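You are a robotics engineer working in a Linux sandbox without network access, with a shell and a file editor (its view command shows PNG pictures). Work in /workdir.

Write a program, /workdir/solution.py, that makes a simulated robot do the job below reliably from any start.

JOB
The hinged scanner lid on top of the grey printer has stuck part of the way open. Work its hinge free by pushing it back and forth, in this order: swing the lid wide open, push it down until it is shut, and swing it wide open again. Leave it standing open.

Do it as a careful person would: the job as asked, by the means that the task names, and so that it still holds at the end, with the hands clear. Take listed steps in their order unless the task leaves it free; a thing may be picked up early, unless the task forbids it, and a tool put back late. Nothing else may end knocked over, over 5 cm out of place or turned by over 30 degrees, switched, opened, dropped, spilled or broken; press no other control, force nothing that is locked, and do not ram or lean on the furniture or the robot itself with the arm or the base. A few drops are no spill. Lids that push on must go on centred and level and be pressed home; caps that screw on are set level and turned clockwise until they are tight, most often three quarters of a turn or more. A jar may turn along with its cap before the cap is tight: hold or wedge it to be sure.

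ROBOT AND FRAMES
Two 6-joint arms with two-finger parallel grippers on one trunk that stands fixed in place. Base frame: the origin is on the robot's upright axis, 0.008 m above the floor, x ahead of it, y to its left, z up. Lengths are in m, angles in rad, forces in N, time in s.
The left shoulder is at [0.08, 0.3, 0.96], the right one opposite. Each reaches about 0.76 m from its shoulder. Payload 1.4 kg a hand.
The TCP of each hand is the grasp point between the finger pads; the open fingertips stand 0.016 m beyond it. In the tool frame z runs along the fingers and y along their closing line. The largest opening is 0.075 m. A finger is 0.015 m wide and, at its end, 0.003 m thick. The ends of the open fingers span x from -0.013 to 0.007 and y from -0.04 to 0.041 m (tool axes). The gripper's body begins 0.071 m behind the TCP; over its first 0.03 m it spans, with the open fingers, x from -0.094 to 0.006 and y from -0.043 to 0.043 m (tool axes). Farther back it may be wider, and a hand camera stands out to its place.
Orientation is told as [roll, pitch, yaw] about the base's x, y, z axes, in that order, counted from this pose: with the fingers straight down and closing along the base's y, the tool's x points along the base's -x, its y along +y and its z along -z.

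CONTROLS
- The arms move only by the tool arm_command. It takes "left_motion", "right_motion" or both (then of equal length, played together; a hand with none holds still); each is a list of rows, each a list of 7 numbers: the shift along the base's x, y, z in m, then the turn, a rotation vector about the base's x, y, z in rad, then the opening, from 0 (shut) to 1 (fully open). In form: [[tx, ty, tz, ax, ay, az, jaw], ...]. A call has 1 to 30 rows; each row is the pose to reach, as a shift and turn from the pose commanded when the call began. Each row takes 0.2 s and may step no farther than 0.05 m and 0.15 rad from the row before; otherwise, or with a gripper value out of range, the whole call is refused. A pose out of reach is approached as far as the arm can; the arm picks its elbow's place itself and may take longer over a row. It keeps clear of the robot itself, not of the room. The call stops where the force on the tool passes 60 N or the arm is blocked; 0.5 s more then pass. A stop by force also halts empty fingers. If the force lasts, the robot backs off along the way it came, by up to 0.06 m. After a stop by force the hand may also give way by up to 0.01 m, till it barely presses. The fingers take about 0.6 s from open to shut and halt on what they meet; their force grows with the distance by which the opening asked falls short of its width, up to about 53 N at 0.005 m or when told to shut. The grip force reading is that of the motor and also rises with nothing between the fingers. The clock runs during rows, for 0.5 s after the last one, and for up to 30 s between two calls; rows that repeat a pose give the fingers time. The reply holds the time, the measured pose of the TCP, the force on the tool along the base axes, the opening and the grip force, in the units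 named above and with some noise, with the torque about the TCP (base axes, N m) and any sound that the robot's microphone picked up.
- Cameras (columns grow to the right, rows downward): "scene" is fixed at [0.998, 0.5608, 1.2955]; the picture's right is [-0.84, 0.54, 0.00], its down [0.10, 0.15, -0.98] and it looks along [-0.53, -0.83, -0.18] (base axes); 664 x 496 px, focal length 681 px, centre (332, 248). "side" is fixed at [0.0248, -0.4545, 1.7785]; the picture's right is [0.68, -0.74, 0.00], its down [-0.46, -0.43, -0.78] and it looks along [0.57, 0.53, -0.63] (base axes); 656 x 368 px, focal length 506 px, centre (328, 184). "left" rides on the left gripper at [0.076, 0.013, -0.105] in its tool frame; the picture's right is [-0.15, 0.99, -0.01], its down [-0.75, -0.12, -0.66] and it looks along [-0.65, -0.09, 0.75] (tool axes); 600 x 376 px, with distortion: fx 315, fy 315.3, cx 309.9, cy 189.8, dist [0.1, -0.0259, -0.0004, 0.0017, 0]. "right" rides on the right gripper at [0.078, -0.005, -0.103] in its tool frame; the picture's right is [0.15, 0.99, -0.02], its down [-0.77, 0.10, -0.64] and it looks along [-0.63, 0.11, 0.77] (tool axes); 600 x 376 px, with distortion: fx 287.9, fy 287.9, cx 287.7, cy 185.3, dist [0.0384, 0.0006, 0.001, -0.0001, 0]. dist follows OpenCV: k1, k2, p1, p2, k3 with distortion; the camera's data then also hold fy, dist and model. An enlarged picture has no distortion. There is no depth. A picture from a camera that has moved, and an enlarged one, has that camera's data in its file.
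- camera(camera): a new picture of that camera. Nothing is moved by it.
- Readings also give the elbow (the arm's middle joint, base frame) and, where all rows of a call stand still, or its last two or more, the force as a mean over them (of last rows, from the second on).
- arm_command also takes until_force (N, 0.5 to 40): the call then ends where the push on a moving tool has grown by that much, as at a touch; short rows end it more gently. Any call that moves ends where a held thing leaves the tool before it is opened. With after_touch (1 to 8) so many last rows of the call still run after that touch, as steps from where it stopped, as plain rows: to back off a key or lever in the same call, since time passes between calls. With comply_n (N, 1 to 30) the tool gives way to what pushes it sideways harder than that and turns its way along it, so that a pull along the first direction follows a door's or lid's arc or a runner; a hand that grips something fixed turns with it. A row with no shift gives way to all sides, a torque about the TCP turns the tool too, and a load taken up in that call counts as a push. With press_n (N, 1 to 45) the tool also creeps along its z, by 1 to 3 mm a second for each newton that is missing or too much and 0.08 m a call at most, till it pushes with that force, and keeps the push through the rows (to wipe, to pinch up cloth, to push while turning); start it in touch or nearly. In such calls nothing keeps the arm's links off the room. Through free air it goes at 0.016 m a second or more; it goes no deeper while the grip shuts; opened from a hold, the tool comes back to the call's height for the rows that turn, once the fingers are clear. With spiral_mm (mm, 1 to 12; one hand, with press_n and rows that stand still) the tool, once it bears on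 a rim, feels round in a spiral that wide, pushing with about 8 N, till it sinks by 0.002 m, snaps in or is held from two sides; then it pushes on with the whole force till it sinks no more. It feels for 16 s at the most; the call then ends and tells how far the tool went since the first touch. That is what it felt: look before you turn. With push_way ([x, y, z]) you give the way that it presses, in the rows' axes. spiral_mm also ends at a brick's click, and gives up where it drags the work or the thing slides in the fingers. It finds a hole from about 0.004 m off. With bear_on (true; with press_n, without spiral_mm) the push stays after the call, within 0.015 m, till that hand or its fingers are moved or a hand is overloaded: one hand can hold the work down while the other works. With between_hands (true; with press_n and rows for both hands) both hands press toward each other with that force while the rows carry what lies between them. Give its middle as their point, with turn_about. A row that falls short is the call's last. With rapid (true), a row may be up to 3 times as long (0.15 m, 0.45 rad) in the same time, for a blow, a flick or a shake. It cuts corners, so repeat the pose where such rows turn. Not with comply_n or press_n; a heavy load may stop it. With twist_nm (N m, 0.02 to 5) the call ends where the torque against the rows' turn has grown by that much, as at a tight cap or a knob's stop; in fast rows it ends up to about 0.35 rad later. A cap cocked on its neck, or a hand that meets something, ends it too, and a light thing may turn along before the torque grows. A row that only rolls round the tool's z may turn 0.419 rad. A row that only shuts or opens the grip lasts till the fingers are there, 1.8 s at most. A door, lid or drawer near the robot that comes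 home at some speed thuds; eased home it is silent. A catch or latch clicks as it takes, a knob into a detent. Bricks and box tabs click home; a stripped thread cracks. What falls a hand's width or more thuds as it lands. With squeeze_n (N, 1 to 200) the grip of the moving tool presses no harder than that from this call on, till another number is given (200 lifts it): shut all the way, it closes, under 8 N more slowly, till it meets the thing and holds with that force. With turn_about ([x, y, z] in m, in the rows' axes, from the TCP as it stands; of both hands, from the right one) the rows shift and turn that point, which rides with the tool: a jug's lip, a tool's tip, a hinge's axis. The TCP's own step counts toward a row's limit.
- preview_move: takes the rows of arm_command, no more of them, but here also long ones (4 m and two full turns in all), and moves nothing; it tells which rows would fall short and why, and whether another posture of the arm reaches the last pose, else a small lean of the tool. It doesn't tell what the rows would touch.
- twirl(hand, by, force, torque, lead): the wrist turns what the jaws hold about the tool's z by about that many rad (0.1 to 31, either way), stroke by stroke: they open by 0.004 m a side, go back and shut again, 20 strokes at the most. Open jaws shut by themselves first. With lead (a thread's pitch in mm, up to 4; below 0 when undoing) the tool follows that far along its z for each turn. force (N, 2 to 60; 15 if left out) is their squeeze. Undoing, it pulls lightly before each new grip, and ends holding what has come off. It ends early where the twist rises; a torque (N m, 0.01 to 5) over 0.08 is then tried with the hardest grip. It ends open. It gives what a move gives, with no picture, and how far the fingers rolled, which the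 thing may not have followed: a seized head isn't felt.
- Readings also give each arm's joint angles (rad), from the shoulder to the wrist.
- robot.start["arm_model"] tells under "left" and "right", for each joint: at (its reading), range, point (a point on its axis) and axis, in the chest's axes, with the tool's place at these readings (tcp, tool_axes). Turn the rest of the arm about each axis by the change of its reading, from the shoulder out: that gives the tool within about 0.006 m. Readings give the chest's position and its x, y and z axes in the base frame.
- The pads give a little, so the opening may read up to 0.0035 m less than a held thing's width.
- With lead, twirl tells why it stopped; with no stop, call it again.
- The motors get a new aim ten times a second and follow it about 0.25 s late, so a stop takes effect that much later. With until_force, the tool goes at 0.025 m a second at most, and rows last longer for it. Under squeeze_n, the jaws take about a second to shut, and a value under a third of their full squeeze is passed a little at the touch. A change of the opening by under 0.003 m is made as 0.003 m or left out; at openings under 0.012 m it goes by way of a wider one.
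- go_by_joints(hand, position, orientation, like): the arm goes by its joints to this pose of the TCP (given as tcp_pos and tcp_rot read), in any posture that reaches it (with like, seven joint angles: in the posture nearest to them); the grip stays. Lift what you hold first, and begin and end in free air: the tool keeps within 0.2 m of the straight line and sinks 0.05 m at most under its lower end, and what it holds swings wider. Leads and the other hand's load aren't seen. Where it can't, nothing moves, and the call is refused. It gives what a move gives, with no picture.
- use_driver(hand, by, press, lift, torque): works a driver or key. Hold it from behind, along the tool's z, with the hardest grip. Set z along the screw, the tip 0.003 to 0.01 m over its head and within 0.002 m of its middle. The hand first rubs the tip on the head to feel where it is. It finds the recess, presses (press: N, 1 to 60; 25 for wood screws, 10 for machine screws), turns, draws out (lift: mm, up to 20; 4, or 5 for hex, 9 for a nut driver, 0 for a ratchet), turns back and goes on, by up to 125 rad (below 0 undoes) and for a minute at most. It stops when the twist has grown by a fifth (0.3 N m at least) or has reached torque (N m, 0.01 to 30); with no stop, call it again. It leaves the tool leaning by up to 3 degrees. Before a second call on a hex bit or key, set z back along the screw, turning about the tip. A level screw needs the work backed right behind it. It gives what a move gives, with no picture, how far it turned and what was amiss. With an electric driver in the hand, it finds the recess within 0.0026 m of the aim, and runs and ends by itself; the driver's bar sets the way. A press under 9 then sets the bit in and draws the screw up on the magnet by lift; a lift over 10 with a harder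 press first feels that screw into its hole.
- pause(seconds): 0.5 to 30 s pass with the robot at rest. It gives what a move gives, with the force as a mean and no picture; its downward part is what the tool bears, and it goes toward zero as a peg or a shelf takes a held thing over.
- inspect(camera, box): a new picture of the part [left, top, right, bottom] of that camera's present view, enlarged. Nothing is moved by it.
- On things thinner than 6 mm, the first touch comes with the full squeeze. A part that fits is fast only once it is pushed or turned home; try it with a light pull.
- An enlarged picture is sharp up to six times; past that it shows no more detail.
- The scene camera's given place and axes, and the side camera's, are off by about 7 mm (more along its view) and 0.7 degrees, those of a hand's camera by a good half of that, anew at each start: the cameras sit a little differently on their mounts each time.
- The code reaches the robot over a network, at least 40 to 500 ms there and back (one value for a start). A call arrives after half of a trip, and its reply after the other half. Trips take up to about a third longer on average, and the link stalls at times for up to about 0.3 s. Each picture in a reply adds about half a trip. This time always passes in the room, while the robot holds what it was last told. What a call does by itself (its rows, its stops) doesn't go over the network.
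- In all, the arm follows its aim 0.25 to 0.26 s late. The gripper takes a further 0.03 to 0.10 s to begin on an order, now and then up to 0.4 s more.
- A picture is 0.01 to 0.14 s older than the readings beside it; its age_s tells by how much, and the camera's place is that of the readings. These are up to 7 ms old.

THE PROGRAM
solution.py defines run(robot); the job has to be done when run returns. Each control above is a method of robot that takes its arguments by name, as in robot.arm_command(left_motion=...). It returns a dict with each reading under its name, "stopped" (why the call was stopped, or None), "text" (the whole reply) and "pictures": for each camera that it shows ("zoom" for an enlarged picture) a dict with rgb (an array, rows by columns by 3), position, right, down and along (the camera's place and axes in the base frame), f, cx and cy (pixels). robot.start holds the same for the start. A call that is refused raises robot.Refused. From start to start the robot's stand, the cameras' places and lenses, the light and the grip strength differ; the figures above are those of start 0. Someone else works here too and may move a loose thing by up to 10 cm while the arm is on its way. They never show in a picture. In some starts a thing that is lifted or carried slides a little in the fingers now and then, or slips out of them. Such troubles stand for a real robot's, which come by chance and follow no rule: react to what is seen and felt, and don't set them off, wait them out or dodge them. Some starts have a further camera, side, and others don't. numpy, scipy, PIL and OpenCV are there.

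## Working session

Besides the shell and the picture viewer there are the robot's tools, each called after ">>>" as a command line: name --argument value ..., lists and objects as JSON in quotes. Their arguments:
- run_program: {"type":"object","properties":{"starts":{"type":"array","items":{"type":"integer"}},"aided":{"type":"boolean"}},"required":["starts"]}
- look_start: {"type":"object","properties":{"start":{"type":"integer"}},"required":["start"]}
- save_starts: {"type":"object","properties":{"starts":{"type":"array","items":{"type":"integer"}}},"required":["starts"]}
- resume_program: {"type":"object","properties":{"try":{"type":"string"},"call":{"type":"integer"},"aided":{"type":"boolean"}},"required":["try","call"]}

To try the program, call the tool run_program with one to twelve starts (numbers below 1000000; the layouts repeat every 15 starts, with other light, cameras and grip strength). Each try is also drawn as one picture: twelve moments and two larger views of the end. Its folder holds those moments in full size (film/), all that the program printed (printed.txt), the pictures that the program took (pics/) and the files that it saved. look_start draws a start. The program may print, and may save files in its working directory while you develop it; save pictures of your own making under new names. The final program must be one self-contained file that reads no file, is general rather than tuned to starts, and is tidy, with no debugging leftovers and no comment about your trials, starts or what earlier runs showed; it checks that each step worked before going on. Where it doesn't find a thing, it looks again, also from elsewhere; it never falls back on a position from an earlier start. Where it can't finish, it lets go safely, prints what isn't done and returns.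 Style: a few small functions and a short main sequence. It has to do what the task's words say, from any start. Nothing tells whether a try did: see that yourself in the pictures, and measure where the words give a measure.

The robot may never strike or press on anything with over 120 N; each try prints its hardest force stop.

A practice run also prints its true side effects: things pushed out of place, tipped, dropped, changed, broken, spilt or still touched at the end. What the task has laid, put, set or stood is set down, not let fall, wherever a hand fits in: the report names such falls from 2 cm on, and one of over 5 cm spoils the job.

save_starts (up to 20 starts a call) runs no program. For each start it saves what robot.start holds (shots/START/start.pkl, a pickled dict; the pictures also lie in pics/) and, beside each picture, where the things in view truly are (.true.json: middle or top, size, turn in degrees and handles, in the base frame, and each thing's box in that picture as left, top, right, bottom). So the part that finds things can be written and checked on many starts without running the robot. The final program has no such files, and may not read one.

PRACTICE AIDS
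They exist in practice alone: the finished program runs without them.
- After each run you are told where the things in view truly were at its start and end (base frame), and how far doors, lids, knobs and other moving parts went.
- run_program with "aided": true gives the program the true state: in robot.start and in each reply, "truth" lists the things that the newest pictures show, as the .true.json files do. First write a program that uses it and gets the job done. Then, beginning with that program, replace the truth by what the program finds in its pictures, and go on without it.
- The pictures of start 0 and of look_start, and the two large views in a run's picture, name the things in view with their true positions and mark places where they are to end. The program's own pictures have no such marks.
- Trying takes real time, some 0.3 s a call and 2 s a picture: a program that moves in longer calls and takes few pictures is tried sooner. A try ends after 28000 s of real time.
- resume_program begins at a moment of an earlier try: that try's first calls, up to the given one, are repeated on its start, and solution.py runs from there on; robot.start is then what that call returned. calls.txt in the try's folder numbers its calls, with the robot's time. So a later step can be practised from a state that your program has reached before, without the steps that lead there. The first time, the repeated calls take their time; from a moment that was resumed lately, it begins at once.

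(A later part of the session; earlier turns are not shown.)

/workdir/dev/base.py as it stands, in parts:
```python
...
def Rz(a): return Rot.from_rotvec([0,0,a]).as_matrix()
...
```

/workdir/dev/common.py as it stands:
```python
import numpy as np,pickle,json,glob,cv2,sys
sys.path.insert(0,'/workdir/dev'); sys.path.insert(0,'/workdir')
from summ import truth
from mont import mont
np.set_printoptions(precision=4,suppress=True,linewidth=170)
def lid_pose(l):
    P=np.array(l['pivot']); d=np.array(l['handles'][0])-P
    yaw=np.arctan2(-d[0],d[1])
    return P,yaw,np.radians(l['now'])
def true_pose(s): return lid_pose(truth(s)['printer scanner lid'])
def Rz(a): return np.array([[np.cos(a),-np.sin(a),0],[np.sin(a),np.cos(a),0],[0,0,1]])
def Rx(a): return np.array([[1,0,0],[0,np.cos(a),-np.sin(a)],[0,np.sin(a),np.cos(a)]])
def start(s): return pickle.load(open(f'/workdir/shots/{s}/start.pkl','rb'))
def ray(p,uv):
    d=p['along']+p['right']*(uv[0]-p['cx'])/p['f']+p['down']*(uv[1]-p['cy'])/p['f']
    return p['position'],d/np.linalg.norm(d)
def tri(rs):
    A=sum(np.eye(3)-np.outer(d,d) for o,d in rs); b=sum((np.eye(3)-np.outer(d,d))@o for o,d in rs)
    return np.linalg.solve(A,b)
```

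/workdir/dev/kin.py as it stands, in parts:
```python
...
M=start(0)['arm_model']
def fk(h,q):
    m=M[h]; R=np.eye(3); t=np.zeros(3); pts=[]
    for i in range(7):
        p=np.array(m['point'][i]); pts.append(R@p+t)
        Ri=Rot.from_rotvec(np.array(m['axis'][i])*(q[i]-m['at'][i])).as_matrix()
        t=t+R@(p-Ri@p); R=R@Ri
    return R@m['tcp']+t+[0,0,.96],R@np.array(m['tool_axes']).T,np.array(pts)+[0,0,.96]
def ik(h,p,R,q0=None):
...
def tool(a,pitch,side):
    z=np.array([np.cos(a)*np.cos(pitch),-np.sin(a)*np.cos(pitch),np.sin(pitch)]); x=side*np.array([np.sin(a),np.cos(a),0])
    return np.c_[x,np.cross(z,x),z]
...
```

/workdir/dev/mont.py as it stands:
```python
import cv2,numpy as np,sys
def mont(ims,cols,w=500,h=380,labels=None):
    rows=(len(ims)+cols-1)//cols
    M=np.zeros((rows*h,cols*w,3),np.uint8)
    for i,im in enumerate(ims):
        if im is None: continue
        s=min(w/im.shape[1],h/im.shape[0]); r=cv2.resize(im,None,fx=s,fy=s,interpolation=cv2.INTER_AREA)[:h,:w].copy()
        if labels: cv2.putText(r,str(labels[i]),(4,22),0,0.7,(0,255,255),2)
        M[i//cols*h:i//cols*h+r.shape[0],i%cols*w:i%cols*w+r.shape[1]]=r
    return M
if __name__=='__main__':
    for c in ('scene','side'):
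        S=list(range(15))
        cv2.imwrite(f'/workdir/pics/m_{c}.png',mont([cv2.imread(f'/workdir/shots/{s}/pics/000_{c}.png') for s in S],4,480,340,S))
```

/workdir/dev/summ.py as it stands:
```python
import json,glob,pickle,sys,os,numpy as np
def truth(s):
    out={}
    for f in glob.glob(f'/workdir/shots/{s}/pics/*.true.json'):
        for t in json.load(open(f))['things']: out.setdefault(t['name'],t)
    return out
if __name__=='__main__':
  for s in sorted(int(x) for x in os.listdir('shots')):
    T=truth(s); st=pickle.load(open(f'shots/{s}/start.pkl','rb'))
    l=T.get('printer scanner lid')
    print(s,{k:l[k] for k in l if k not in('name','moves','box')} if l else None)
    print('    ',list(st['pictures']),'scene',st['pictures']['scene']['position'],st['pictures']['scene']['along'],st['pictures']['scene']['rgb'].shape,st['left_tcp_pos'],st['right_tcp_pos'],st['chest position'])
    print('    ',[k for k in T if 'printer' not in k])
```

View /workdir/pics/z6.png

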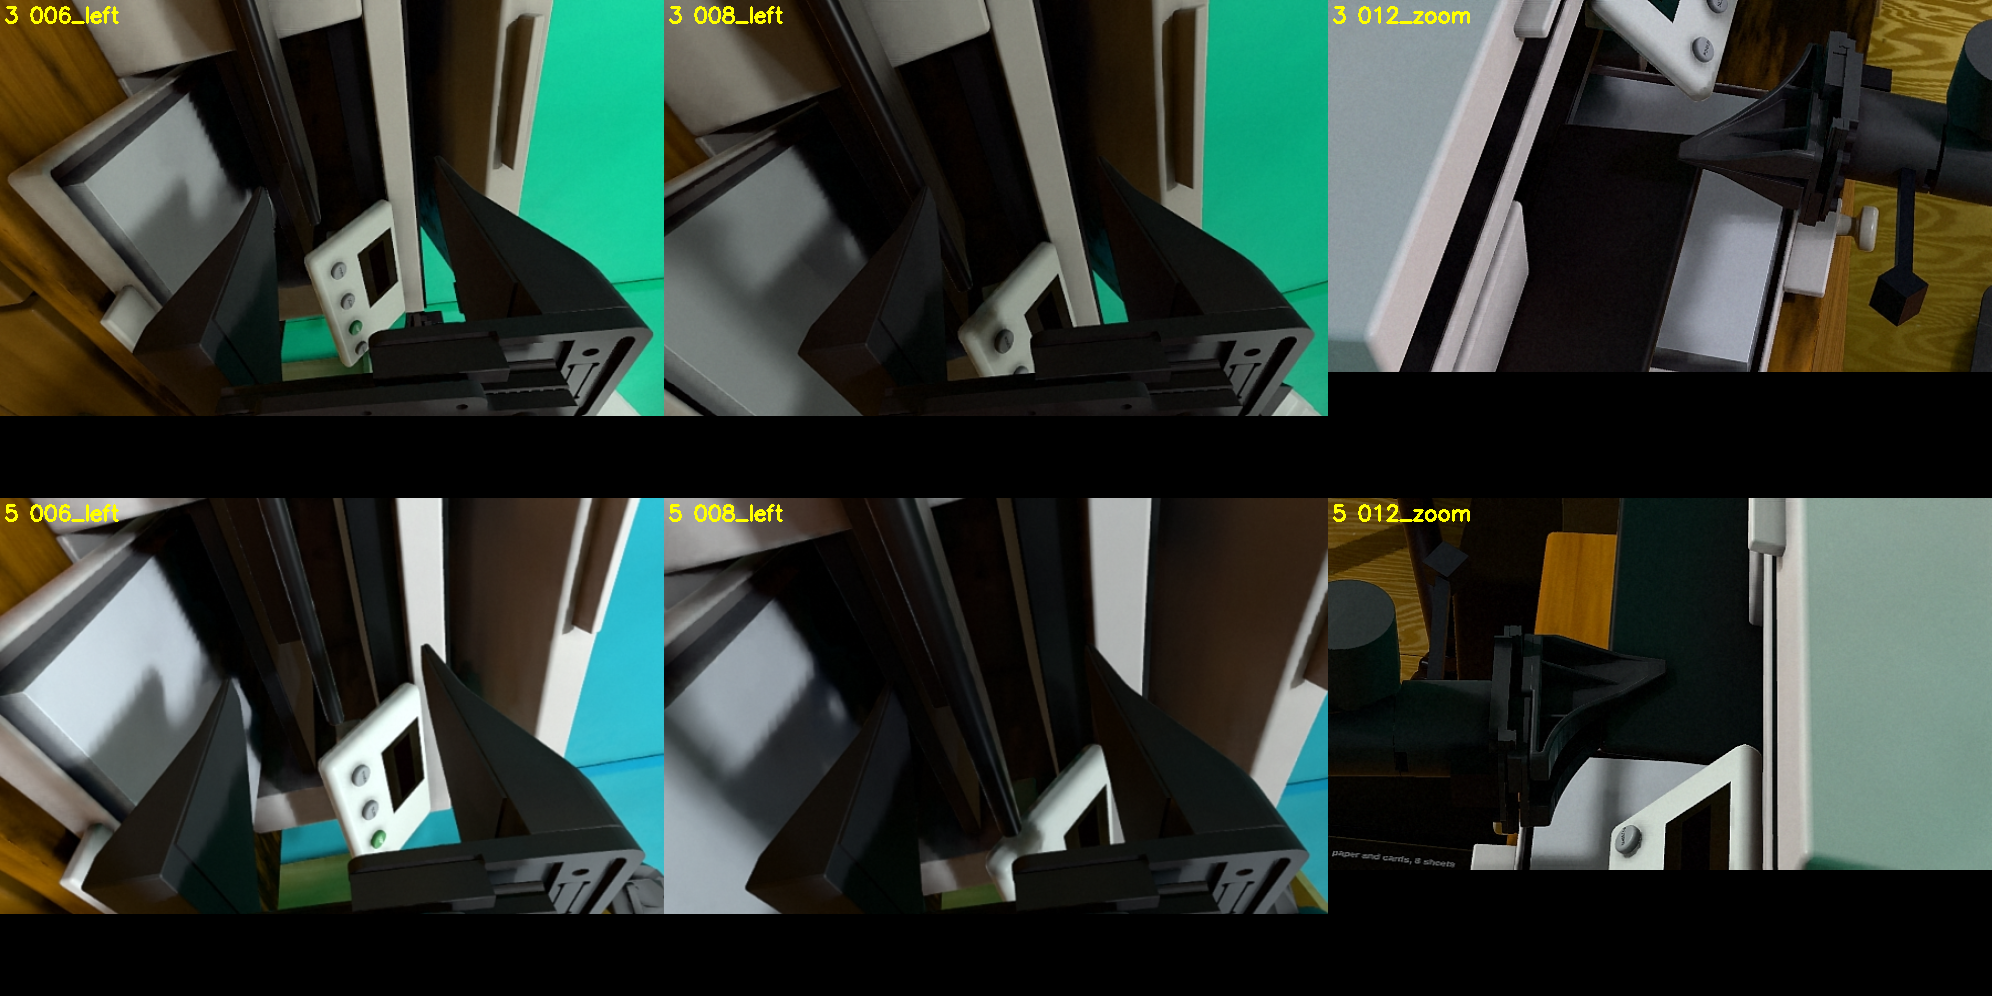

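```bash
cd /workdir; cat > dev/kin2.py <<'E'
from kin import *
r=np.radians
C=[]
for side,a in((1,88),(1,105),(-1,80),(-1,90)):
  for pit in(-6,-15):
    for v in (.365,.47): C.append((f'shelf s{side} a{a} p{pit} v{v}','left',(.03,v,-.103),tool(r(a),r(pit),side)))
for pit in (-20,-35,-50):
    C.append((f'down top {pit}','right',(-.23,.21,.26),tool(r(60),r(pit),-1)))
    C.append((f'down pre {pit}','right',(-.27,.30,.28),tool(r(60),r(pit),-1)))
    C.append((f'down bot {pit}','right',(-.23,.32,.04),tool(r(60),r(pit),-1)))
for a in (60,70):
  for pit in (0,10):
    C.append((f'ins pre a{a} {pit}','right',(-.27,.40,.03),tool(r(a),r(pit),-1)))
    C.append((f'ins a{a} {pit}','right',(-.23,.32,.03),tool(r(a),r(pit),-1)))
    C.append((f'up a{a} {pit+15}','right',(-.23,.27,.15),tool(r(a),r(pit+15),-1)))
for side in (1,-1):
    C.append((f'tab pre {side}','left',(0,.42,.02),tool(r(90),0,side)))
    C.append((f'tab {side}','left',(0,.37,.02),tool(r(90),0,side)))
    C.append((f'tab up {side}','left',(0,.31,.22),tool(r(85),0,side)))
    C.append((f'tab up10 {side}','left',(0,.31,.22),tool(r(85),r(10),side)))
np.set_printoptions(precision=2)
for name,h,p,T in C:
    Q=[];E=[]
    for s in (5,6,7,13):
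        P,yaw,a=true_pose(s); R=Rz(yaw); q,e=ik(h,R@p+P,R@T); Q.append(q[[0,1,3,4,5,6]]);E.append(e)
    print(f'{name:28}',np.min(Q,0),np.max(Q,0),round(max(E),3))
E
python3 dev/kin2.py
```

```text
shelf s1 a88 p-6 v0.365      [ 0.13  0.94  1.64 -1.38  1.1  -1.62] [ 0.47  1.08  2.12 -1.04  1.28 -1.6 ] 0.0
shelf s1 a88 p-6 v0.47       [-0.04  0.77  2.15 -1.54  0.93 -1.66] [ 0.38  0.9   2.53 -1.36  1.19 -1.61] 0.076
shelf s1 a88 p-15 v0.365     [ 0.13  0.81  1.63 -1.09  1.12 -1.7 ] [ 0.47  0.98  2.12 -0.77  1.29 -1.65] 0.0
shelf s1 a88 p-15 v0.47      [-0.03  0.67  2.15 -1.38  0.96 -1.76] [ 0.39  0.77  2.55 -1.06  1.21 -1.67] 0.0
shelf s1 a105 p-6 v0.365     [ 0.02  0.95  1.57 -1.3   0.69 -1.7 ] [ 0.37  1.1   2.06 -0.97  0.88 -1.66] 0.0
shelf s1 a105 p-6 v0.47      [-0.16  0.83  2.07 -1.52  0.52 -1.76] [ 0.26  0.91  2.45 -1.26  0.77 -1.68] 0.018
shelf s1 a105 p-15 v0.365    [ 0.02  0.82  1.56 -0.96  0.73 -1.87] [ 0.37  1.01  2.06 -0.66  0.91 -1.78] 0.0
shelf s1 a105 p-15 v0.47     [-0.15  0.67  2.07 -1.17  0.58 -1.99] [ 0.27  0.78  2.47 -0.91  0.81 -1.83] 0.002
shelf s-1 a80 p-6 v0.365     [-0.01  0.97  1.53 -1.31  1.1   1.52] [ 0.34  1.12  2.02 -0.97  1.29  1.54] 0.0
shelf s-1 a80 p-6 v0.47      [-0.19  0.84  2.03 -1.53  0.92  1.49] [ 0.23  0.93  2.41 -1.28  1.18  1.53] 0.032
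shelf s-1 a80 p-15 v0.365    [-0.    0.85  1.52 -1.03  1.12  1.44] [ 0.35  1.04  2.02 -0.71  1.3   1.5 ] 0.0
shelf s-1 a80 p-15 v0.47     [-0.18  0.71  2.03 -1.27  0.95  1.38] [ 0.23  0.81  2.43 -0.99  1.19  1.46] 0.0
shelf s-1 a90 p-6 v0.365     [-0.05  1.    1.41 -1.23  0.88  1.48] [ 0.3   1.17  1.93 -0.89  1.07  1.51] 0.0
shelf s-1 a90 p-6 v0.47      [-0.23  0.88  1.93 -1.48  0.71  1.45] [ 0.18  0.96  2.32 -1.19  0.95  1.5 ] 0.008
shelf s-1 a90 p-15 v0.365    [-0.05  0.88  1.4  -0.93  0.91  1.36] [ 0.3   1.09  1.93 -0.62  1.09  1.43] 0.0
shelf s-1 a90 p-15 v0.47     [-0.22  0.72  1.92 -1.14  0.75  1.28] [ 0.18  0.85  2.33 -0.89  0.98  1.39] 0.0
down top -20                 [ 0.25  0.15  0.64  0.52  2.06 -1.38] [ 0.59  0.62  1.28  0.76  2.22 -1.29] 0.001
down pre -20                 [ 0.44 -0.07  0.95  0.66  2.24 -1.28] [ 0.77  0.35  1.41  0.8   2.38 -1.18] 0.0
down bot -20                 [ 0.54  0.08  1.77 -0.28  2.32 -1.22] [ 0.83  0.46  2.23 -0.1   2.44 -1.13] 0.0
down top -35                 [ 0.22  0.44  0.28  1.13  1.97 -1.27] [ 0.56  0.76  0.63  1.21  2.1  -1.22] 0.151
down pre -35                 [ 0.4   0.2   0.31  1.23  2.11 -1.14] [ 0.73  0.63  0.86  1.36  2.23 -1.06] 0.085
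down bot -35                 [ 0.5   0.1   1.49  0.25  2.18 -1.06] [ 0.79  0.49  1.98  0.44  2.27 -0.94] 0.0
down top -50                 [ 0.19  0.57  0.27  1.26  1.87 -1.27] [ 0.52  0.74  0.37  1.44  1.97 -1.2 ] 0.334
down pre -50                 [ 0.35  0.33  0.27  1.49  1.97 -1.12] [ 0.69  0.62  0.58  1.54  2.07 -1.04] 0.262
down bot -50                 [ 0.44  0.19  1.13  0.67  2.01 -0.98] [ 0.74  0.62  1.7   0.89  2.08 -0.85] 0.0
ins pre a60 0                [ 0.81  0.23  2.18 -1.31  2.66 -1.57] [ 1.05  0.54  2.64 -1.14  2.74 -1.57] 0.002
ins a60 0                    [ 0.56  0.34  1.99 -1.24  2.41 -1.57] [ 0.85  0.64  2.46 -1.05  2.53 -1.57] 0.0
up a60 15                    [ 0.41  0.22  1.86 -1.34  2.23 -1.85] [ 0.72  0.56  2.32 -1.23  2.37 -1.78] 0.0
ins pre a60 10               [ 0.81  0.31  2.16 -1.54  2.65 -1.82] [ 1.04  0.67  2.64 -1.53  2.72 -1.69] 0.115
ins a60 10                   [ 0.56  0.47  1.97 -1.54  2.4  -1.8 ] [ 0.84  0.79  2.46 -1.47  2.51 -1.7 ] 0.064
up a60 25                    [ 0.39  0.32  1.83 -1.54  2.17 -1.99] [ 0.71  0.69  2.31 -1.53  2.3  -1.85] 0.071
ins pre a70 0                [ 0.83  0.3   2.03 -1.26  2.85 -1.56] [ 1.05  0.61  2.51 -1.04  2.92 -1.52] 0.011
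ins a70 0                    [ 0.59  0.41  1.84 -1.19  2.61 -1.57] [ 0.86  0.72  2.34 -0.98  2.73 -1.57] 0.001
up a70 15                    [ 0.45  0.33  1.71 -1.4   2.43 -1.98] [ 0.75  0.67  2.2  -1.29  2.55 -1.88] 0.0
ins pre a70 10               [ 0.82  0.39  2.02 -1.54  2.83 -1.89] [ 1.04  0.73  2.52 -1.51  2.89 -1.74] 0.129
ins a70 10                   [ 0.59  0.54  1.81 -1.53  2.6  -1.9 ] [ 0.86  0.87  2.33 -1.48  2.69 -1.76] 0.068
up a70 25                    [ 0.43  0.38  1.71 -1.54  2.36 -2.06] [ 0.72  0.75  2.2  -1.52  2.44 -1.96] 0.101
tab pre 1                    [ 0.11  0.45  2.02 -1.33  1.04 -1.57] [ 0.48  0.64  2.45 -1.08  1.25 -1.57] 0.0
tab 1                        [ 0.17  0.55  1.76 -1.23  1.11 -1.57] [ 0.51  0.77  2.24 -0.96  1.29 -1.57] 0.0
tab up 1                     [ 0.27  0.34  0.93 -0.38  1.29 -1.57] [ 0.57  0.76  1.61 -0.11  1.44 -1.57] 0.0
tab up10 1                   [ 0.27  0.39  1.08 -0.71  1.29 -1.55] [ 0.57  0.77  1.72 -0.45  1.44 -1.52] 0.0
tab pre -1                   [-0.09  0.54  1.83 -1.25  0.84  1.57] [ 0.29  0.73  2.28 -0.99  1.07  1.57] 0.0
tab -1                       [-0.01  0.64  1.58 -1.14  0.92  1.57] [ 0.34  0.86  2.08 -0.87  1.11  1.57] 0.0
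tab up -1                    [ 0.09  0.42  0.71 -0.35  1.11  1.57] [ 0.41  0.88  1.51 -0.02  1.27  1.57] 0.004
tab up10 -1                  [ 0.09  0.46  0.89 -0.68  1.12  1.62] [ 0.41  0.87  1.61 -0.37  1.28  1.66] 0.0
```

```bash
cd /workdir; cat > dev/chk.py <<'E'
import kin
from kin import *
for f,h in(('runs/006_start5/data.pkl','left'),('runs/003_start12/data.pkl','right')):
    L=pickle.load(open(f,'rb')); kin.M.update(L[0]['arm_model']); E=[]
    for r in L:
        if h+'_tcp_pos' in r:
            p,R,_=fk(h,r[h+'_joint angles']); Rr=Rot.from_euler('xyz',r[h+'_tcp_rot']).as_matrix()@np.diag([-1,1,-1])
            E.append(np.r_[p-r[h+'_tcp_pos'],Rot.from_matrix(R@Rr.T).as_rotvec()])
    print(np.mean(E,0),np.std(E,0))
F=None
for r in L:
    F=r.get('right_force',F)
    for t in r.get('truth') or []:
        if t['name']=='printer scanner lid' and 'scene' in r['pictures']: print(F,t['pivot'],t['handles'],t['now'])
print([r for r in L if 'right' in r['pictures']][-1].keys())
E
python3 dev/chk.py
```

```text
[-0.0001 -0.0001 -0.0002  0.0001  0.0004 -0.0002] [0.0002 0.0004 0.0004 0.0007 0.0012 0.0009]
[ 0.0001  0.0002  0.0002 -0.0001 -0.0002  0.    ] [0.0001 0.0002 0.0003 0.001  0.0006 0.001 ]
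[-0.7, 0.1, -0.6] [0.859, -0.181, 0.962] [[0.63, 0.023, 1.048]] 13.0
[-0.7, 0.1, -0.6] [0.859, -0.181, 0.962] [[0.63, 0.023, 1.048]] 13.0
[-3.4, -2.0, 2.0] [0.859, -0.181, 0.962] [[0.63, 0.023, 1.048]] 13.0
[0.2, 0.4, -2.7] [0.859, -0.181, 0.962] [[0.63, 0.023, 1.048]] 13.0
[-0.2, 0.1, -3.3] [0.859, -0.181, 0.962] [[0.63, 0.023, 1.048]] 13.0
[-0.3, 0.3, -3.8] [0.859, -0.181, 0.962] [[0.63, 0.023, 1.048]] 13.0
[-2.8, 1.7, -5.4] [0.859, -0.181, 0.962] [[0.63, 0.023, 1.048]] 13.0
[-5.0, 1.6, -7.4] [0.859, -0.181, 0.962] [[0.63, 0.023, 1.048]] 13.0
[-7.0, 3.2, -9.0] [0.859, -0.181, 0.962] [[0.63, 0.023, 1.048]] 13.0
[-11.5, 3.7, -10.6] [0.859, -0.181, 0.962] [[0.63, 0.023, 1.048]] 13.0
[-11.9, 3.4, -10.3] [0.859, -0.181, 0.962] [[0.633, 0.02, 1.063]] 16.0
[-11.2, 3.5, -9.7] [0.859, -0.181, 0.962] [[0.638, 0.016, 1.079]] 19.0
[-11.3, 4.2, -10.1] [0.859, -0.181, 0.962] [[0.641, 0.013, 1.091]] 21.4
[-14.8, 4.6, -11.4] [0.86, -0.181, 0.962] [[0.641, 0.013, 1.092]] 21.4
[-19.5, 5.8, -12.8] [0.86, -0.181, 0.962] [[0.642, 0.012, 1.092]] 21.5
[-20.6, 4.7, -13.9] [0.862, -0.181, 0.962] [[0.642, 0.011, 1.093]] 21.7
[-26.1, 7.0, -14.6] [0.864, -0.18, 0.962] [[0.643, 0.009, 1.094]] 21.9
[-30.9, 7.5, -16.3] [0.864, -0.18, 0.962] [[0.643, 0.009, 1.094]] 21.9
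[-39.1, 9.9, -15.9] [0.864, -0.18, 0.962] [[0.643, 0.009, 1.094]] 21.9
[-7.6, 6.6, -6.7] [0.864, -0.18, 0.962] [[0.643, 0.009, 1.094]] 21.9
[2.8, 0.6, 1.8] [0.864, -0.18, 0.962] [[0.643, 0.009, 1.094]] 21.9
[2.4, -0.3, 2.2] [0.864, -0.18, 0.962] [[0.643, 0.009, 1.094]] 21.9
dict_keys(['stopped', 'text', 'taken', 'truth', 'pictures'])
```

>>> save_starts --starts '[20,21,22,23,24,25,26,27,28,29,500030,500031,500032,500033,500034,500035,500036,500037,500038,500039]'

```text
shots/20: start.pkl, pics/000_scene.true.json, pics/000_right.true.json, pics/000_left.true.json, pics/000_side.true.json
shots/21: start.pkl, pics/000_scene.true.json, pics/000_right.true.json, pics/000_left.true.json, pics/000_side.true.json
shots/22: start.pkl, pics/000_scene.true.json, pics/000_right.true.json, pics/000_left.true.json, pics/000_side.true.json
shots/23: start.pkl, pics/000_scene.true.json, pics/000_right.true.json, pics/000_left.true.json, pics/000_side.true.json
shots/24: start.pkl, pics/000_scene.true.json, pics/000_right.true.json, pics/000_left.true.json, pics/000_side.true.json
shots/25: start.pkl, pics/000_scene.true.json, pics/000_right.true.json, pics/000_left.true.json, pics/000_side.true.json
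shots/26: start.pkl, pics/000_scene.true.json, pics/000_right.true.json, pics/000_left.true.json, pics/000_side.true.json
shots/27: start.pkl, pics/000_scene.true.json, pics/000_right.true.json, pics/000_left.true.json, pics/000_side.true.json
shots/28: start.pkl, pics/000_scene.true.json, pics/000_right.true.json, pics/000_left.true.json, pics/000_side.true.json
shots/29: start.pkl, pics/000_scene.true.json, pics/000_right.true.json, pics/000_left.true.json, pics/000_side.true.json
shots/500030: start.pkl, pics/000_scene.true.json, pics/000_right.true.json, pics/000_left.true.json, pics/000_side.true.json
shots/500031: start.pkl, pics/000_scene.true.json, pics/000_right.true.json, pics/000_left.true.json, pics/000_side.true.json
shots/500032: start.pkl, pics/000_scene.true.json, pics/000_right.true.json, pics/000_left.true.json, pics/000_side.true.json
shots/500033: start.pkl, pics/000_scene.true.json, pics/000_right.true.json, pics/000_left.true.json, pics/000_side.true.json
shots/500034: start.pkl, pics/000_scene.true.json, pics/000_right.true.json, pics/000_left.true.json, pics/000_side.true.json
shots/500035: start.pkl, pics/000_scene.true.json, pics/000_right.true.json, pics/000_left.true.json, pics/000_side.true.json
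shots/500036: start.pkl, pics/000_scene.true.json, pics/000_right.true.json, pics/000_left.true.json, pics/000_side.true.json
shots/500037: start.pkl, pics/000_scene.true.json, pics/000_right.true.json, pics/000_left.true.json, pics/000_side.true.json
shots/500038: start.pkl, pics/000_scene.true.json, pics/000_right.true.json, pics/000_left.true.json, pics/000_side.true.json
shots/500039: start.pkl, pics/000_scene.true.json, pics/000_right.true.json, pics/000_left.true.json, pics/000_side.true.json
```

```bash
cd /workdir; python3 - <<'E'
import sys,os; sys.path.insert(0,'dev')
from common import *
for s in sorted(int(x) for x in os.listdir('shots'))[20:]:
    P,y,a=true_pose(s); P2,y2,a2=true_pose(s%15); st=start(s)
    print(s,np.abs(P-P2).max(),y-y2,a-a2,list(st['pictures']),Rz(y).T@(st['pictures']['scene']['position']-P))
E
```

```text
20 0.0 0.0 0.0 ['scene', 'right', 'left', 'side'] [0.5895 0.7876 0.4669]
21 0.0 0.0 0.0 ['scene', 'right', 'left', 'side'] [0.4068 1.3001 0.544 ]
22 0.0 0.0 0.0 ['scene', 'right', 'left', 'side'] [0.6933 0.4244 0.337 ]
23 0.0 0.0 0.0 ['scene', 'right', 'left', 'side'] [0.6264 0.3896 0.4757]
24 0.0 0.0 0.0 ['scene', 'right', 'left', 'side'] [0.4712 0.8072 0.4924]
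25 0.0 0.0 0.0 ['scene', 'right', 'left', 'side'] [0.5176 1.3256 0.4924]
26 0.0 0.0 0.0 ['scene', 'right', 'left', 'side'] [0.3025 1.1085 0.4556]
27 0.0 0.0 0.0 ['scene', 'right', 'left', 'side'] [0.5953 0.6084 0.4477]
28 0.0 0.0 0.0 ['scene', 'right', 'left', 'side'] [0.6146 0.5335 0.3925]
29 0.0 0.0 0.0 ['scene', 'right', 'left', 'side'] [0.6236 0.4298 0.3423]
500030 0.0 0.0 0.0 ['scene', 'right', 'left', 'side'] [0.2894 1.1595 0.4422]
500031 0.0 0.0 0.0 ['scene', 'right', 'left', 'side'] [0.5374 1.1779 0.5865]
500032 0.0 0.0 0.0 ['scene', 'right', 'left', 'side'] [0.6644 0.4085 0.4395]
500033 0.0 0.0 0.0 ['scene', 'right', 'left', 'side'] [0.4476 0.9461 0.4463]
500034 0.0 0.0 0.0 ['scene', 'right', 'left', 'side'] [0.5559 0.7279 0.3714]
500035 0.0 0.0 0.0 ['scene', 'right', 'left', 'side'] [0.6218 0.4333 0.4146]
500036 0.0 0.0 0.0 ['scene', 'right', 'left', 'side'] [0.6489 0.6107 0.4022]
500037 0.0 0.0 0.0 ['scene', 'right', 'left', 'side'] [0.352  1.0326 0.4221]
500038 0.0 0.0 0.0 ['scene', 'right', 'left', 'side'] [0.6256 0.5743 0.3127]
500039 0.0 0.0 0.0 ['scene', 'right', 'left', 'side'] [0.3947 0.9599 0.351 ]
```

```bash
cd /workdir; cat > dev/vision.py <<'E'
from collections import namedtuple
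from itertools import product

import cv2
import numpy as np
from scipy.ndimage import map_coordinates
from scipy.optimize import least_squares
from scipy.spatial import cKDTree
from scipy.spatial.transform import Rotation

DEG = np.pi / 180

# ---------------------------------------------------------------- the printer's shape
# Printer frame: origin in the middle of the hinge, x along the hinge (to the left as
# seen from the front), y towards the front, z up. The lid's frame turns about x.

Block = namedtuple("Block", "low high tilt light on_lid")
BLOCKS = {
    "lid": Block((-.275, .010, .000), (.275, .310, .036), 0, True, True),
    "lid underside": Block((-.272, .013, -.001), (.272, .307, .001), 0, False, True),
    "tab": Block((-.060, .310, .010), (.060, .328, .018), 0, True, True),
    "paper support": Block((-.105, .066, .044), (.225, .082, .222), 17, True, True),
    "scanner bed": Block((-.270, .000, -.011), (.270, .298, -.005), 0, False, False),
    "scanner frame": Block((-.274, -.004, -.037), (.274, .302, -.011), 0, True, False),
    "left column": Block((.085, -.004, -.236), (.274, .306, -.038), 0, True, False),
    "right column": Block((-.274, -.004, -.236), (-.185, .300, -.038), 0, True, False),
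    "bay": Block((-.185, .000, -.236), (.085, .240, -.037), 0, False, False),
    "bay ceiling": Block((-.185, .000, -.038), (.085, .299, -.036), 0, False, False),
    "output shelf": Block((-.030, .270, -.108), (.220, .391, -.100), 6, False, False),
    "control panel": Block((-.255, .290, -.085), (-.075, .398, -.069), -46, True, False),
    "screen": Block((-.187, .312, -.062), (-.103, .360, -.058), -46, False, False),
    "paper tray": Block((-.172, .240, -.230), (.072, .444, -.208), 0, True, False),
}


def turn(axis, angle):
    return Rotation.from_rotvec(np.multiply.outer(angle, np.eye(3)[axis])).as_matrix()


def unit(vectors):
    return vectors / (np.linalg.norm(vectors, axis=-1, keepdims=True) + 1e-12)


def block_frame(block, lid):
    """Middle, axes and half size of a block in the printer frame."""
    swing = turn(0, lid * block.on_lid)
    low, high = np.array(block.low), np.array(block.high)
    return swing @ (low + high) / 2, swing @ turn(0, block.tilt * DEG), (high - low) / 2


def edge_samples(spacing=0.012):
    """Points along all edges of the shut printer: places, directions, on the lid or not."""
    samples = []
    for block in BLOCKS.values():
        middle, axes, half = block_frame(block, 0.0)
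        for axis, a, b in product(range(3), (-1, 1), (-1, 1)):
            count = int(2 * half[axis] / spacing)
            for i in range(count):
                corner = np.roll([(2 * i + 1) / count - 1, a, b], axis)
                samples.append((middle + axes @ (corner * half), axes[:, axis], block.on_lid))
    return [np.array(column) for column in zip(*samples)]


def cast(eye, rays, lid):
    """For each ray: how far the printer is, and whether it is light grey there."""
    nearest, light = np.full(len(rays), np.inf), np.zeros(len(rays), bool)
    for block in BLOCKS.values():
        middle, axes, half = block_frame(block, lid)
        start, way = (eye - middle) @ axes, rays @ axes + 1e-12
        a, b = (-half - start) / way, (half - start) / way
        enter, leave = np.minimum(a, b).max(1), np.maximum(a, b).min(1)
        hit = (enter > 0) & (enter < leave) & (enter < nearest)
        nearest[hit], light[hit] = enter[hit], block.light
    return nearest, light


# ---------------------------------------------------------------- finding it in a picture
# A state is: hinge x, y, z, yaw, lid angle, and the camera's error as a rotation vector.

EDGES = edge_samples()
DIRECTIONS = 24


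class View:
    """One picture, reduced to the outlines of its light grey regions."""

    def __init__(self, picture, hidden, pivot=None):
        self.eye = np.array(picture["position"])
        self.pivot = self.eye if pivot is None else pivot
        self.axes = np.column_stack([picture[k] for k in ("right", "down", "along")])
        self.focal = np.array([picture["f"], picture.get("fy", picture["f"])])
        self.centre = np.array([picture["cx"], picture["cy"]])
        white = picture["rgb"].min(axis=2).astype(np.float32)
        if "dist" in picture:
            lens = np.vstack([np.column_stack([np.diag(self.focal), self.centre]), [0, 0, 1]])
            maps = cv2.initUndistortRectifyMap(lens, np.array(picture["dist"], float), None, lens,
                                               white.shape[::-1], cv2.CV_32FC1)
            white = cv2.remap(white, *maps, cv2.INTER_LINEAR, borderValue=-255)
        free = (white >= 0).astype(np.uint8)
        for points in hidden:
            if ((points - self.eye) @ self.axes[:, 2]).min() > 0.01:
                cv2.fillConvexPoly(free, cv2.convexHull(self.pixels(points).astype(np.int32)), 0)
        self.free = cv2.erode(free, np.ones((9, 9)), borderValue=0) > 0
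        self.find_outlines(np.maximum(white, 0))

    def find_outlines(self, white):
        white = cv2.GaussianBlur(white, (0, 0), 1.0)
        slope = np.dstack([cv2.Sobel(white, cv2.CV_32F, *d) for d in ((1, 0), (0, 1))]) / 8
        relative = (400 * slope / np.sqrt(white + 20)[..., None]).astype(np.int16)
        found = cv2.Canny(relative[..., 0].copy(), relative[..., 1].copy(), 120, 240, L2gradient=True)
        rows, columns = np.nonzero((found > 0) & self.free)
        spots, self.normals = np.column_stack([columns, rows]), unit(slope[rows, columns])
        strength = np.linalg.norm(slope, axis=2)
        a, b, c = (map_coordinates(strength, (spots + k * self.normals).T[::-1], order=1) for k in (-1, 0, 1))
        offset = np.clip(0.5 * (c - a) / np.maximum(2 * b - a - c, 1e-3), -1, 1)
        self.spots = spots + offset[:, None] * self.normals
        self.tree = cKDTree(np.hstack([self.spots, 8 * self.normals]))
        self.distance = np.empty((DIRECTIONS, *white.shape), np.float32)
        for k in range(DIRECTIONS):
            angle = 2 * np.pi * k / DIRECTIONS
            alike = self.normals @ [np.cos(angle), np.sin(angle)] > np.cos(16 * DEG)
            blank = np.ones(white.shape, np.uint8)
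            blank[rows[alike], columns[alike]] = 0
            self.distance[k] = np.where(self.free, cv2.distanceTransform(blank, cv2.DIST_L2, 3), 1e3)

    def pixels(self, points):
        local = (points - self.eye) @ self.axes
        return self.centre + self.focal * local[..., :2] / np.maximum(local[..., 2:], 1e-3)

    def cells(self, pixels):
        cell = np.clip(np.rint(pixels), 0, np.array(self.free.shape[::-1]) - 1).astype(int)
        return cell[..., 1], cell[..., 0]

    def project(self, states, outline):
        """Pixels of the outline, and its normals towards the light side, for many states."""
        places, ways, on_lid = outline
        points, on_lid = np.vstack([places, places + 0.002 * ways]), np.tile(on_lid, 2)
        error = Rotation.from_rotvec(states[:, 5:]).as_matrix()
        points = np.where(on_lid[:, None], points @ turn(0, -states[:, 4]), points)
        points = (points @ turn(2, -states[:, 3]) + states[:, None, :3] - self.pivot) @ error + self.pivot
        here, ahead = np.split(self.pixels(points), 2, axis=1)
        return here, unit(ahead - here)[..., ::-1] * [-1, 1]

    def outline(self, state):
        """The edge samples that part light grey from anything else, as seen from here."""
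        places, ways, on_lid = EDGES
        eye = Rotation.from_rotvec(state[5:]).apply(self.eye - self.pivot) + self.pivot
        eye = (eye - state[:3]) @ turn(2, state[3])
        at, along = (np.where(on_lid[:, None], a @ turn(0, -state[4]), a) for a in (places, ways))
        rays, depth = unit(at - eye), np.linalg.norm(at - eye, axis=1)
        aside = unit(np.cross(rays, along)) * 0.3 / self.focal[0]
        (far_a, light_a), (far_b, light_b) = (cast(eye, rays + s * aside, state[4]) for s in (1, -1))
        keep = (light_a != light_b) & (np.abs(np.minimum(far_a, far_b) - depth) < 0.006)
        return places[keep], np.where(light_a[:, None], ways, -ways)[keep], on_lid[keep]

    def match(self, states, outline, tolerance):
        """For each state, how many of the samples lie on a like outline in the picture."""
        scores = []
        for some in np.array_split(states, 1 + len(states) // 500):
            pixels, normals = self.project(some, outline)
            k = np.rint(np.arctan2(normals[..., 1], normals[..., 0]) * DIRECTIONS / (2 * np.pi))
            miss = self.distance[(k.astype(int) % DIRECTIONS, *self.cells(pixels))]
            scores.append(np.maximum(1 - miss / tolerance, 0).sum(axis=1))
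        return np.concatenate(scores)

    def refine(self, state, guess, spread):
        """Pull the model's outline onto the nearest outlines in the picture."""
        for reach in (12, 8, 6, 4, 3, 2.5):
            outline = self.outline(state)
            pixels, normals = (a[0] for a in self.project(state[None], outline))
            miss, index = self.tree.query(np.hstack([pixels, 8 * normals]))
            near = (miss < reach) & self.free[self.cells(pixels)]
            paired, index = [a[near] for a in outline], index[near]

            def misfit(change):
                moved = self.project((guess + change * spread)[None], paired)[0][0]
                across = ((moved - self.spots[index]) * normals[near]).sum(axis=1)
                return np.r_[across / (1 + (4 * across / reach) ** 2) ** 0.35 / 2, change]

            state = guess + spread * least_squares(misfit, (state - guess) / spread, method="lm", max_nfev=60).x
        return state

    def agreement(self, state):
        """Share of the printer's outline in view that the picture confirms, and its amount."""
        pixels, normals = (a[0] for a in self.project(state[None], self.outline(state)))
        seen = self.free[self.cells(pixels)]
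        confirmed = (self.tree.query(np.hstack([pixels, 8 * normals]))[0] < 2.2) & seen
        return confirmed.sum() / max(seen.sum(), 60), confirmed.sum()

    def locate(self, guess, spread, tries=6000):
        """The state near the guess that explains the picture best, and its agreement."""
        random = np.random.default_rng(0)
        outline = [a[::2] for a in self.outline(guess)]
        states = guess + spread * random.normal(size=(tries, 8))
        for tolerance in (40, 30, 22, 16, 12, 9):
            score = self.match(states, outline, tolerance) - 0.3 * (((states - guess) / spread) ** 2).sum(axis=1)
            best = states[np.argsort(-score)[:tries // 40]]
            a, b, c = best[random.integers(len(best), size=(3, tries // 2))]
            states = np.vstack([best, a + 0.5 * (b - c)])
        fits = [self.refine(state, guess, spread) for state in (guess, *best[:5])]
        state = max(fits, key=lambda s: np.prod(self.agreement(s)))
        return state, self.agreement(state)[0]
E
cat > dev/vtest.py <<'E'
import kin,time,os
from kin import *
import vision as V
from itertools import product
CUBE=np.array(list(product((-1,1),repeat=3)),float)
def tcp(r,h): return np.array(r[h+'_tcp_pos']),Rot.from_euler('xyz',r[h+'_tcp_rot']).as_matrix()@np.diag([-1,1,-1])
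def hand_hulls(r,h):
    p,R=tcp(r,h); g=r[h+'_finger_gap']/2; H=[np.array(list(product((-.095,.008),(-.05,.05),(-.1,-.068))))]
    for s in(-1,1):
        H.append(np.array(list(product((-.008,.006),(s*(g-.004),s*(g+.008)),(.019,)))+list(product((-.095,.008),(s*(g-.004),s*(g+.028)),(-.068,)))))
    return [a@R.T+p for a in H]
def arm_hulls(r):
    H=[]
    for h in('left','right'):
        p,R,J=fk(h,r[h+'_joint angles']); J=[J[0],J[3],J[4],J[5],J[6],p+R@[-.044,0,-.1]]
        H+=[np.vstack([a+.036*CUBE,b+.036*CUBE]) for a,b in zip(J,J[1:])]+hand_hulls(r,h)
    return H
def view(pic,c,r):
    return V.View(pic,hand_hulls(r,c),tcp(r,c)[0]) if c in('left','right') else V.View(pic,arm_hulls(r))
def draw(v,pic,st):
    im=pic['rgb'][...,::-1].copy()
    if 'dist' in pic: im=cv2.undistort(im,np.array([[v.focal[0],0,v.centre[0]],[0,v.focal[1],v.centre[1]],[0,0,1]]),pic['dist'])
    im[~v.free]=im[~v.free]//2+[40,0,0]
    px,n=(a[0] for a in v.project(st[None],v.outline(st))); ok=v.tree.query(np.hstack([px,8*n]))[0]<2.2
    for p,o in zip(px,ok):
        if np.abs(p).max()<2000: cv2.circle(im,tuple(int(x) for x in np.rint(p*16)),20,(0,255,255) if o else (0,0,255),-1,cv2.LINE_AA,4)
    return im
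if __name__=='__main__':
    ims=[];lab=[];out={}
    G=np.array([.87,-.15,.96,.8,.22,0,0,0]); S=np.array([.1,.15,.015,.25,.08,.008,.008,.008])
    for s in sorted(int(x) for x in os.listdir('shots')):
        st=start(s); kin.M.update(st['arm_model']); P,y,a=true_pose(s); line=f'{s:6}'
        for c in('scene','side'):
            t=time.time(); v=view(st['pictures'][c],c,st); x,q=v.locate(G,S,20000); out[s,c]=x
            e=Rz(y).T@(x[:3]+Rz(x[3])@[0,.3,0]-P)-[0,.3,0]
            line+=f' | {c} q {q:.2f} e {np.round(e*1000).astype(int)!s:16} yaw {np.degrees(x[3]-y):5.1f} lid {np.degrees(x[4]-a):5.1f} t {time.time()-t:.1f}'
            ims.append(draw(v,st['pictures'][c],x)); lab.append(f'{s} {q:.2f}')
        print(line,flush=True)
    pickle.dump(out,open('dev/fits.pkl','wb'))
    o=np.argsort([float(l.split()[1]) for l in lab])[[0,1,2,3,4,5,30,50,70]]
    cv2.imwrite('pics/fit.png',mont([ims[i] for i in o],3,664,496,[lab[i] for i in o]))
E
OMP_NUM_THREADS=1 python3 dev/vtest.py
```

```text
     0 | scene q 0.78 e [ -9 -13 -15]    yaw   0.2 lid   0.3 t 3.8 | side q 0.76 e [  0 -10   3]    yaw  -0.4 lid   0.1 t 3.0
     1 | scene q 0.80 e [13 -6  1]       yaw   0.9 lid   0.1 t 3.4 | side q 0.93 e [10  6 -2]       yaw   0.4 lid  -0.3 t 3.6
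     2 | scene q 0.80 e [ 0 -7 -5]       yaw  -0.5 lid  -0.0 t 4.0 | side q 0.88 e [8 9 3]          yaw   0.4 lid  -0.2 t 3.9
     3 | scene q 0.88 e [-8 -5 -6]       yaw  -0.8 lid   0.3 t 3.9 | side q 0.83 e [ -8   0 -15]    yaw  -0.2 lid  -0.1 t 3.2
     4 | scene q 0.82 e [ 3 -8 -5]       yaw  -0.3 lid  -0.0 t 4.0 | side q 0.91 e [5 8 7]          yaw  -0.3 lid  -0.4 t 3.8
     5 | scene q 0.85 e [-1  1 -9]       yaw   0.6 lid   0.2 t 2.9 | side q 0.76 e [10  4 -4]       yaw   0.4 lid  -2.1 t 2.6
     6 | scene q 0.83 e [-10 -11  -7]    yaw   0.7 lid   0.2 t 3.3 | side q 0.95 e [2 7 8]          yaw   0.1 lid  -0.4 t 3.3
     7 | scene q 0.87 e [ 3  3 -1]       yaw   0.2 lid  -0.4 t 3.7 | side q 0.86 e [ -9  -1 -13]    yaw   0.5 lid   0.5 t 2.7
     8 | scene q 0.87 e [ 13 -13   4]    yaw   0.8 lid  -0.1 t 3.8 | side q 0.77 e [ 3 -4 -8]       yaw  -0.2 lid  -2.4 t 2.8
     9 | scene q 0.78 e [-11  -3   2]    yaw   0.4 lid   0.2 t 3.4 | side q 0.78 e [ 1 -5  5]       yaw   0.1 lid  -2.8 t 2.6
    10 | scene q 0.87 e [ 12 -12 -20]    yaw  -0.5 lid   0.3 t 3.8 | side q 0.87 e [7 2 1]          yaw   0.1 lid  -0.2 t 3.2
    11 | scene q 0.84 e [ 5 -5 -6]       yaw   0.1 lid  -0.1 t 4.2 | side q 0.93 e [3 6 3]          yaw   0.4 lid  -0.2 t 3.1
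    12 | scene q 0.82 e [-25  -4  -7]    yaw  -0.3 lid   0.0 t 3.5 | side q 0.92 e [ 3  4 -1]       yaw   0.1 lid  -0.2 t 3.7
    13 | scene q 0.93 e [  1 -16  -8]    yaw  -0.3 lid  -0.1 t 3.5 | side q 0.90 e [1 2 5]          yaw  -0.2 lid  -0.5 t 3.5
    14 | scene q 0.91 e [ -3 -11  -4]    yaw  -0.6 lid  -0.2 t 3.6 | side q 0.95 e [1 0 6]          yaw   0.1 lid  -0.3 t 3.6
    15 | scene q 0.83 e [-12 -22   4]    yaw  -0.5 lid  -0.2 t 3.9 | side q 0.95 e [ 5 -8 11]       yaw  -0.3 lid  -0.6 t 4.1
    16 | scene q 0.84 e [ -8 -17  -1]    yaw   0.3 lid  -0.1 t 3.6 | side q 0.94 e [ 1  7 11]       yaw  -0.2 lid  -0.4 t 3.2
    17 | scene q 0.77 e [ 4 -3 -7]       yaw   0.8 lid   0.2 t 3.8 | side q 0.77 e [-2  8 -4]       yaw   0.1 lid  -0.0 t 2.8
    18 | scene q 0.84 e [  6  -3 -13]    yaw   0.5 lid  -0.1 t 3.7 | side q 0.93 e [-9 -5 -7]       yaw   0.1 lid  -0.0 t 3.3
    19 | scene q 0.85 e [ 13   0 -12]    yaw   0.1 lid   0.3 t 3.2 | side q 0.94 e [4 6 3]          yaw  -0.1 lid  -0.2 t 3.2
    20 | scene q 0.84 e [  3   0 -10]    yaw  -1.0 lid   0.1 t 3.8 | side q 0.86 e [ 3 -1  0]       yaw  -0.1 lid  -0.2 t 3.2
    21 | scene q 0.87 e [  4 -12   1]    yaw  -0.2 lid   0.1 t 3.5 | side q 0.77 e [-2 -5  2]       yaw   0.6 lid  -1.8 t 2.7
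    22 | scene q 0.83 e [ -8  -4 -12]    yaw   0.2 lid   0.5 t 3.0 | side q 0.92 e [4 1 2]          yaw  -0.0 lid  -0.1 t 3.2
    23 | scene q 0.19 e [66 23 -7]       yaw  -2.9 lid  -1.4 t 3.1 | side q 0.82 e [ 3  1 -3]       yaw   0.0 lid  -0.3 t 4.0
    24 | scene q 0.79 e [ 5 -4  3]       yaw   0.5 lid  -0.1 t 3.9 | side q 0.88 e [-2 -6  3]       yaw   0.6 lid  -0.5 t 4.0
    25 | scene q 0.85 e [  1   5 -13]    yaw   0.3 lid  -0.1 t 4.0 | side q 0.94 e [7 2 3]          yaw  -0.0 lid  -0.2 t 3.2
    26 | scene q 0.85 e [10  0  2]       yaw   0.3 lid  -0.3 t 3.8 | side q 0.75 e [-8 13  7]       yaw   0.6 lid  -0.3 t 2.9
    27 | scene q 0.73 e [-16  10  -7]    yaw  -0.1 lid   0.4 t 3.5 | side q 0.91 e [-5  5 -2]       yaw   0.2 lid  -0.1 t 2.8
    28 | scene q 0.81 e [-16   3 -12]    yaw  -0.2 lid   0.2 t 3.4 | side q 0.85 e [-1  8  0]       yaw   0.0 lid  -0.4 t 3.7
    29 | scene q 0.80 e [-27  -7  -6]    yaw   0.1 lid   6.4 t 3.4 | side q 0.74 e [  6 -14   5]    yaw   0.1 lid  -2.6 t 2.6
500030 | scene q 0.95 e [15 -1  4]       yaw   0.4 lid   0.0 t 3.6 | side q 0.93 e [5 5 2]          yaw   0.1 lid  -0.5 t 3.5
500031 | scene q 0.86 e [ 8 -1  2]       yaw   0.4 lid  -0.2 t 3.8 | side q 0.85 e [-4  4  0]       yaw  -0.2 lid  -0.3 t 3.6
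500032 | scene q 0.86 e [-14   2 -13]    yaw   0.4 lid   0.6 t 2.6 | side q 0.92 e [-4 -4  7]       yaw  -0.5 lid  -0.5 t 3.0
500033 | scene q 0.83 e [ 1 -9  2]       yaw  -0.3 lid  -0.1 t 3.6 | side q 0.94 e [4 1 0]          yaw   0.2 lid  -0.5 t 3.3
500034 | scene q 0.71 e [-10 -22  -7]    yaw   1.3 lid  -0.0 t 3.9 | side q 0.90 e [11  1  2]       yaw   0.9 lid  -0.3 t 3.3
500035 | scene q 0.85 e [-10   1 -20]    yaw  -0.1 lid   0.4 t 3.4 | side q 0.95 e [10 11  1]       yaw  -0.4 lid  -0.3 t 3.6
500036 | scene q 0.77 e [-12   1   2]    yaw   0.2 lid   0.2 t 3.3 | side q 0.86 e [10  7  8]       yaw  -0.1 lid  -0.3 t 3.1
500037 | scene q 0.77 e [  2 -25 -20]    yaw  -0.2 lid   0.3 t 3.6 | side q 0.90 e [ 4 -5  2]       yaw   0.4 lid  -0.4 t 3.9
500038 | scene q 0.51 e [-48 -20 -16]    yaw  -0.2 lid   5.1 t 4.0 | side q 0.85 e [4 4 2]          yaw   0.4 lid  -0.4 t 3.2
500039 | scene q 0.94 e [ -8 -15   5]    yaw   0.3 lid  -0.0 t 3.1 | side q 0.88 e [-2 -2  6]       yaw  -0.1 lid  -0.4 t 2.9
```

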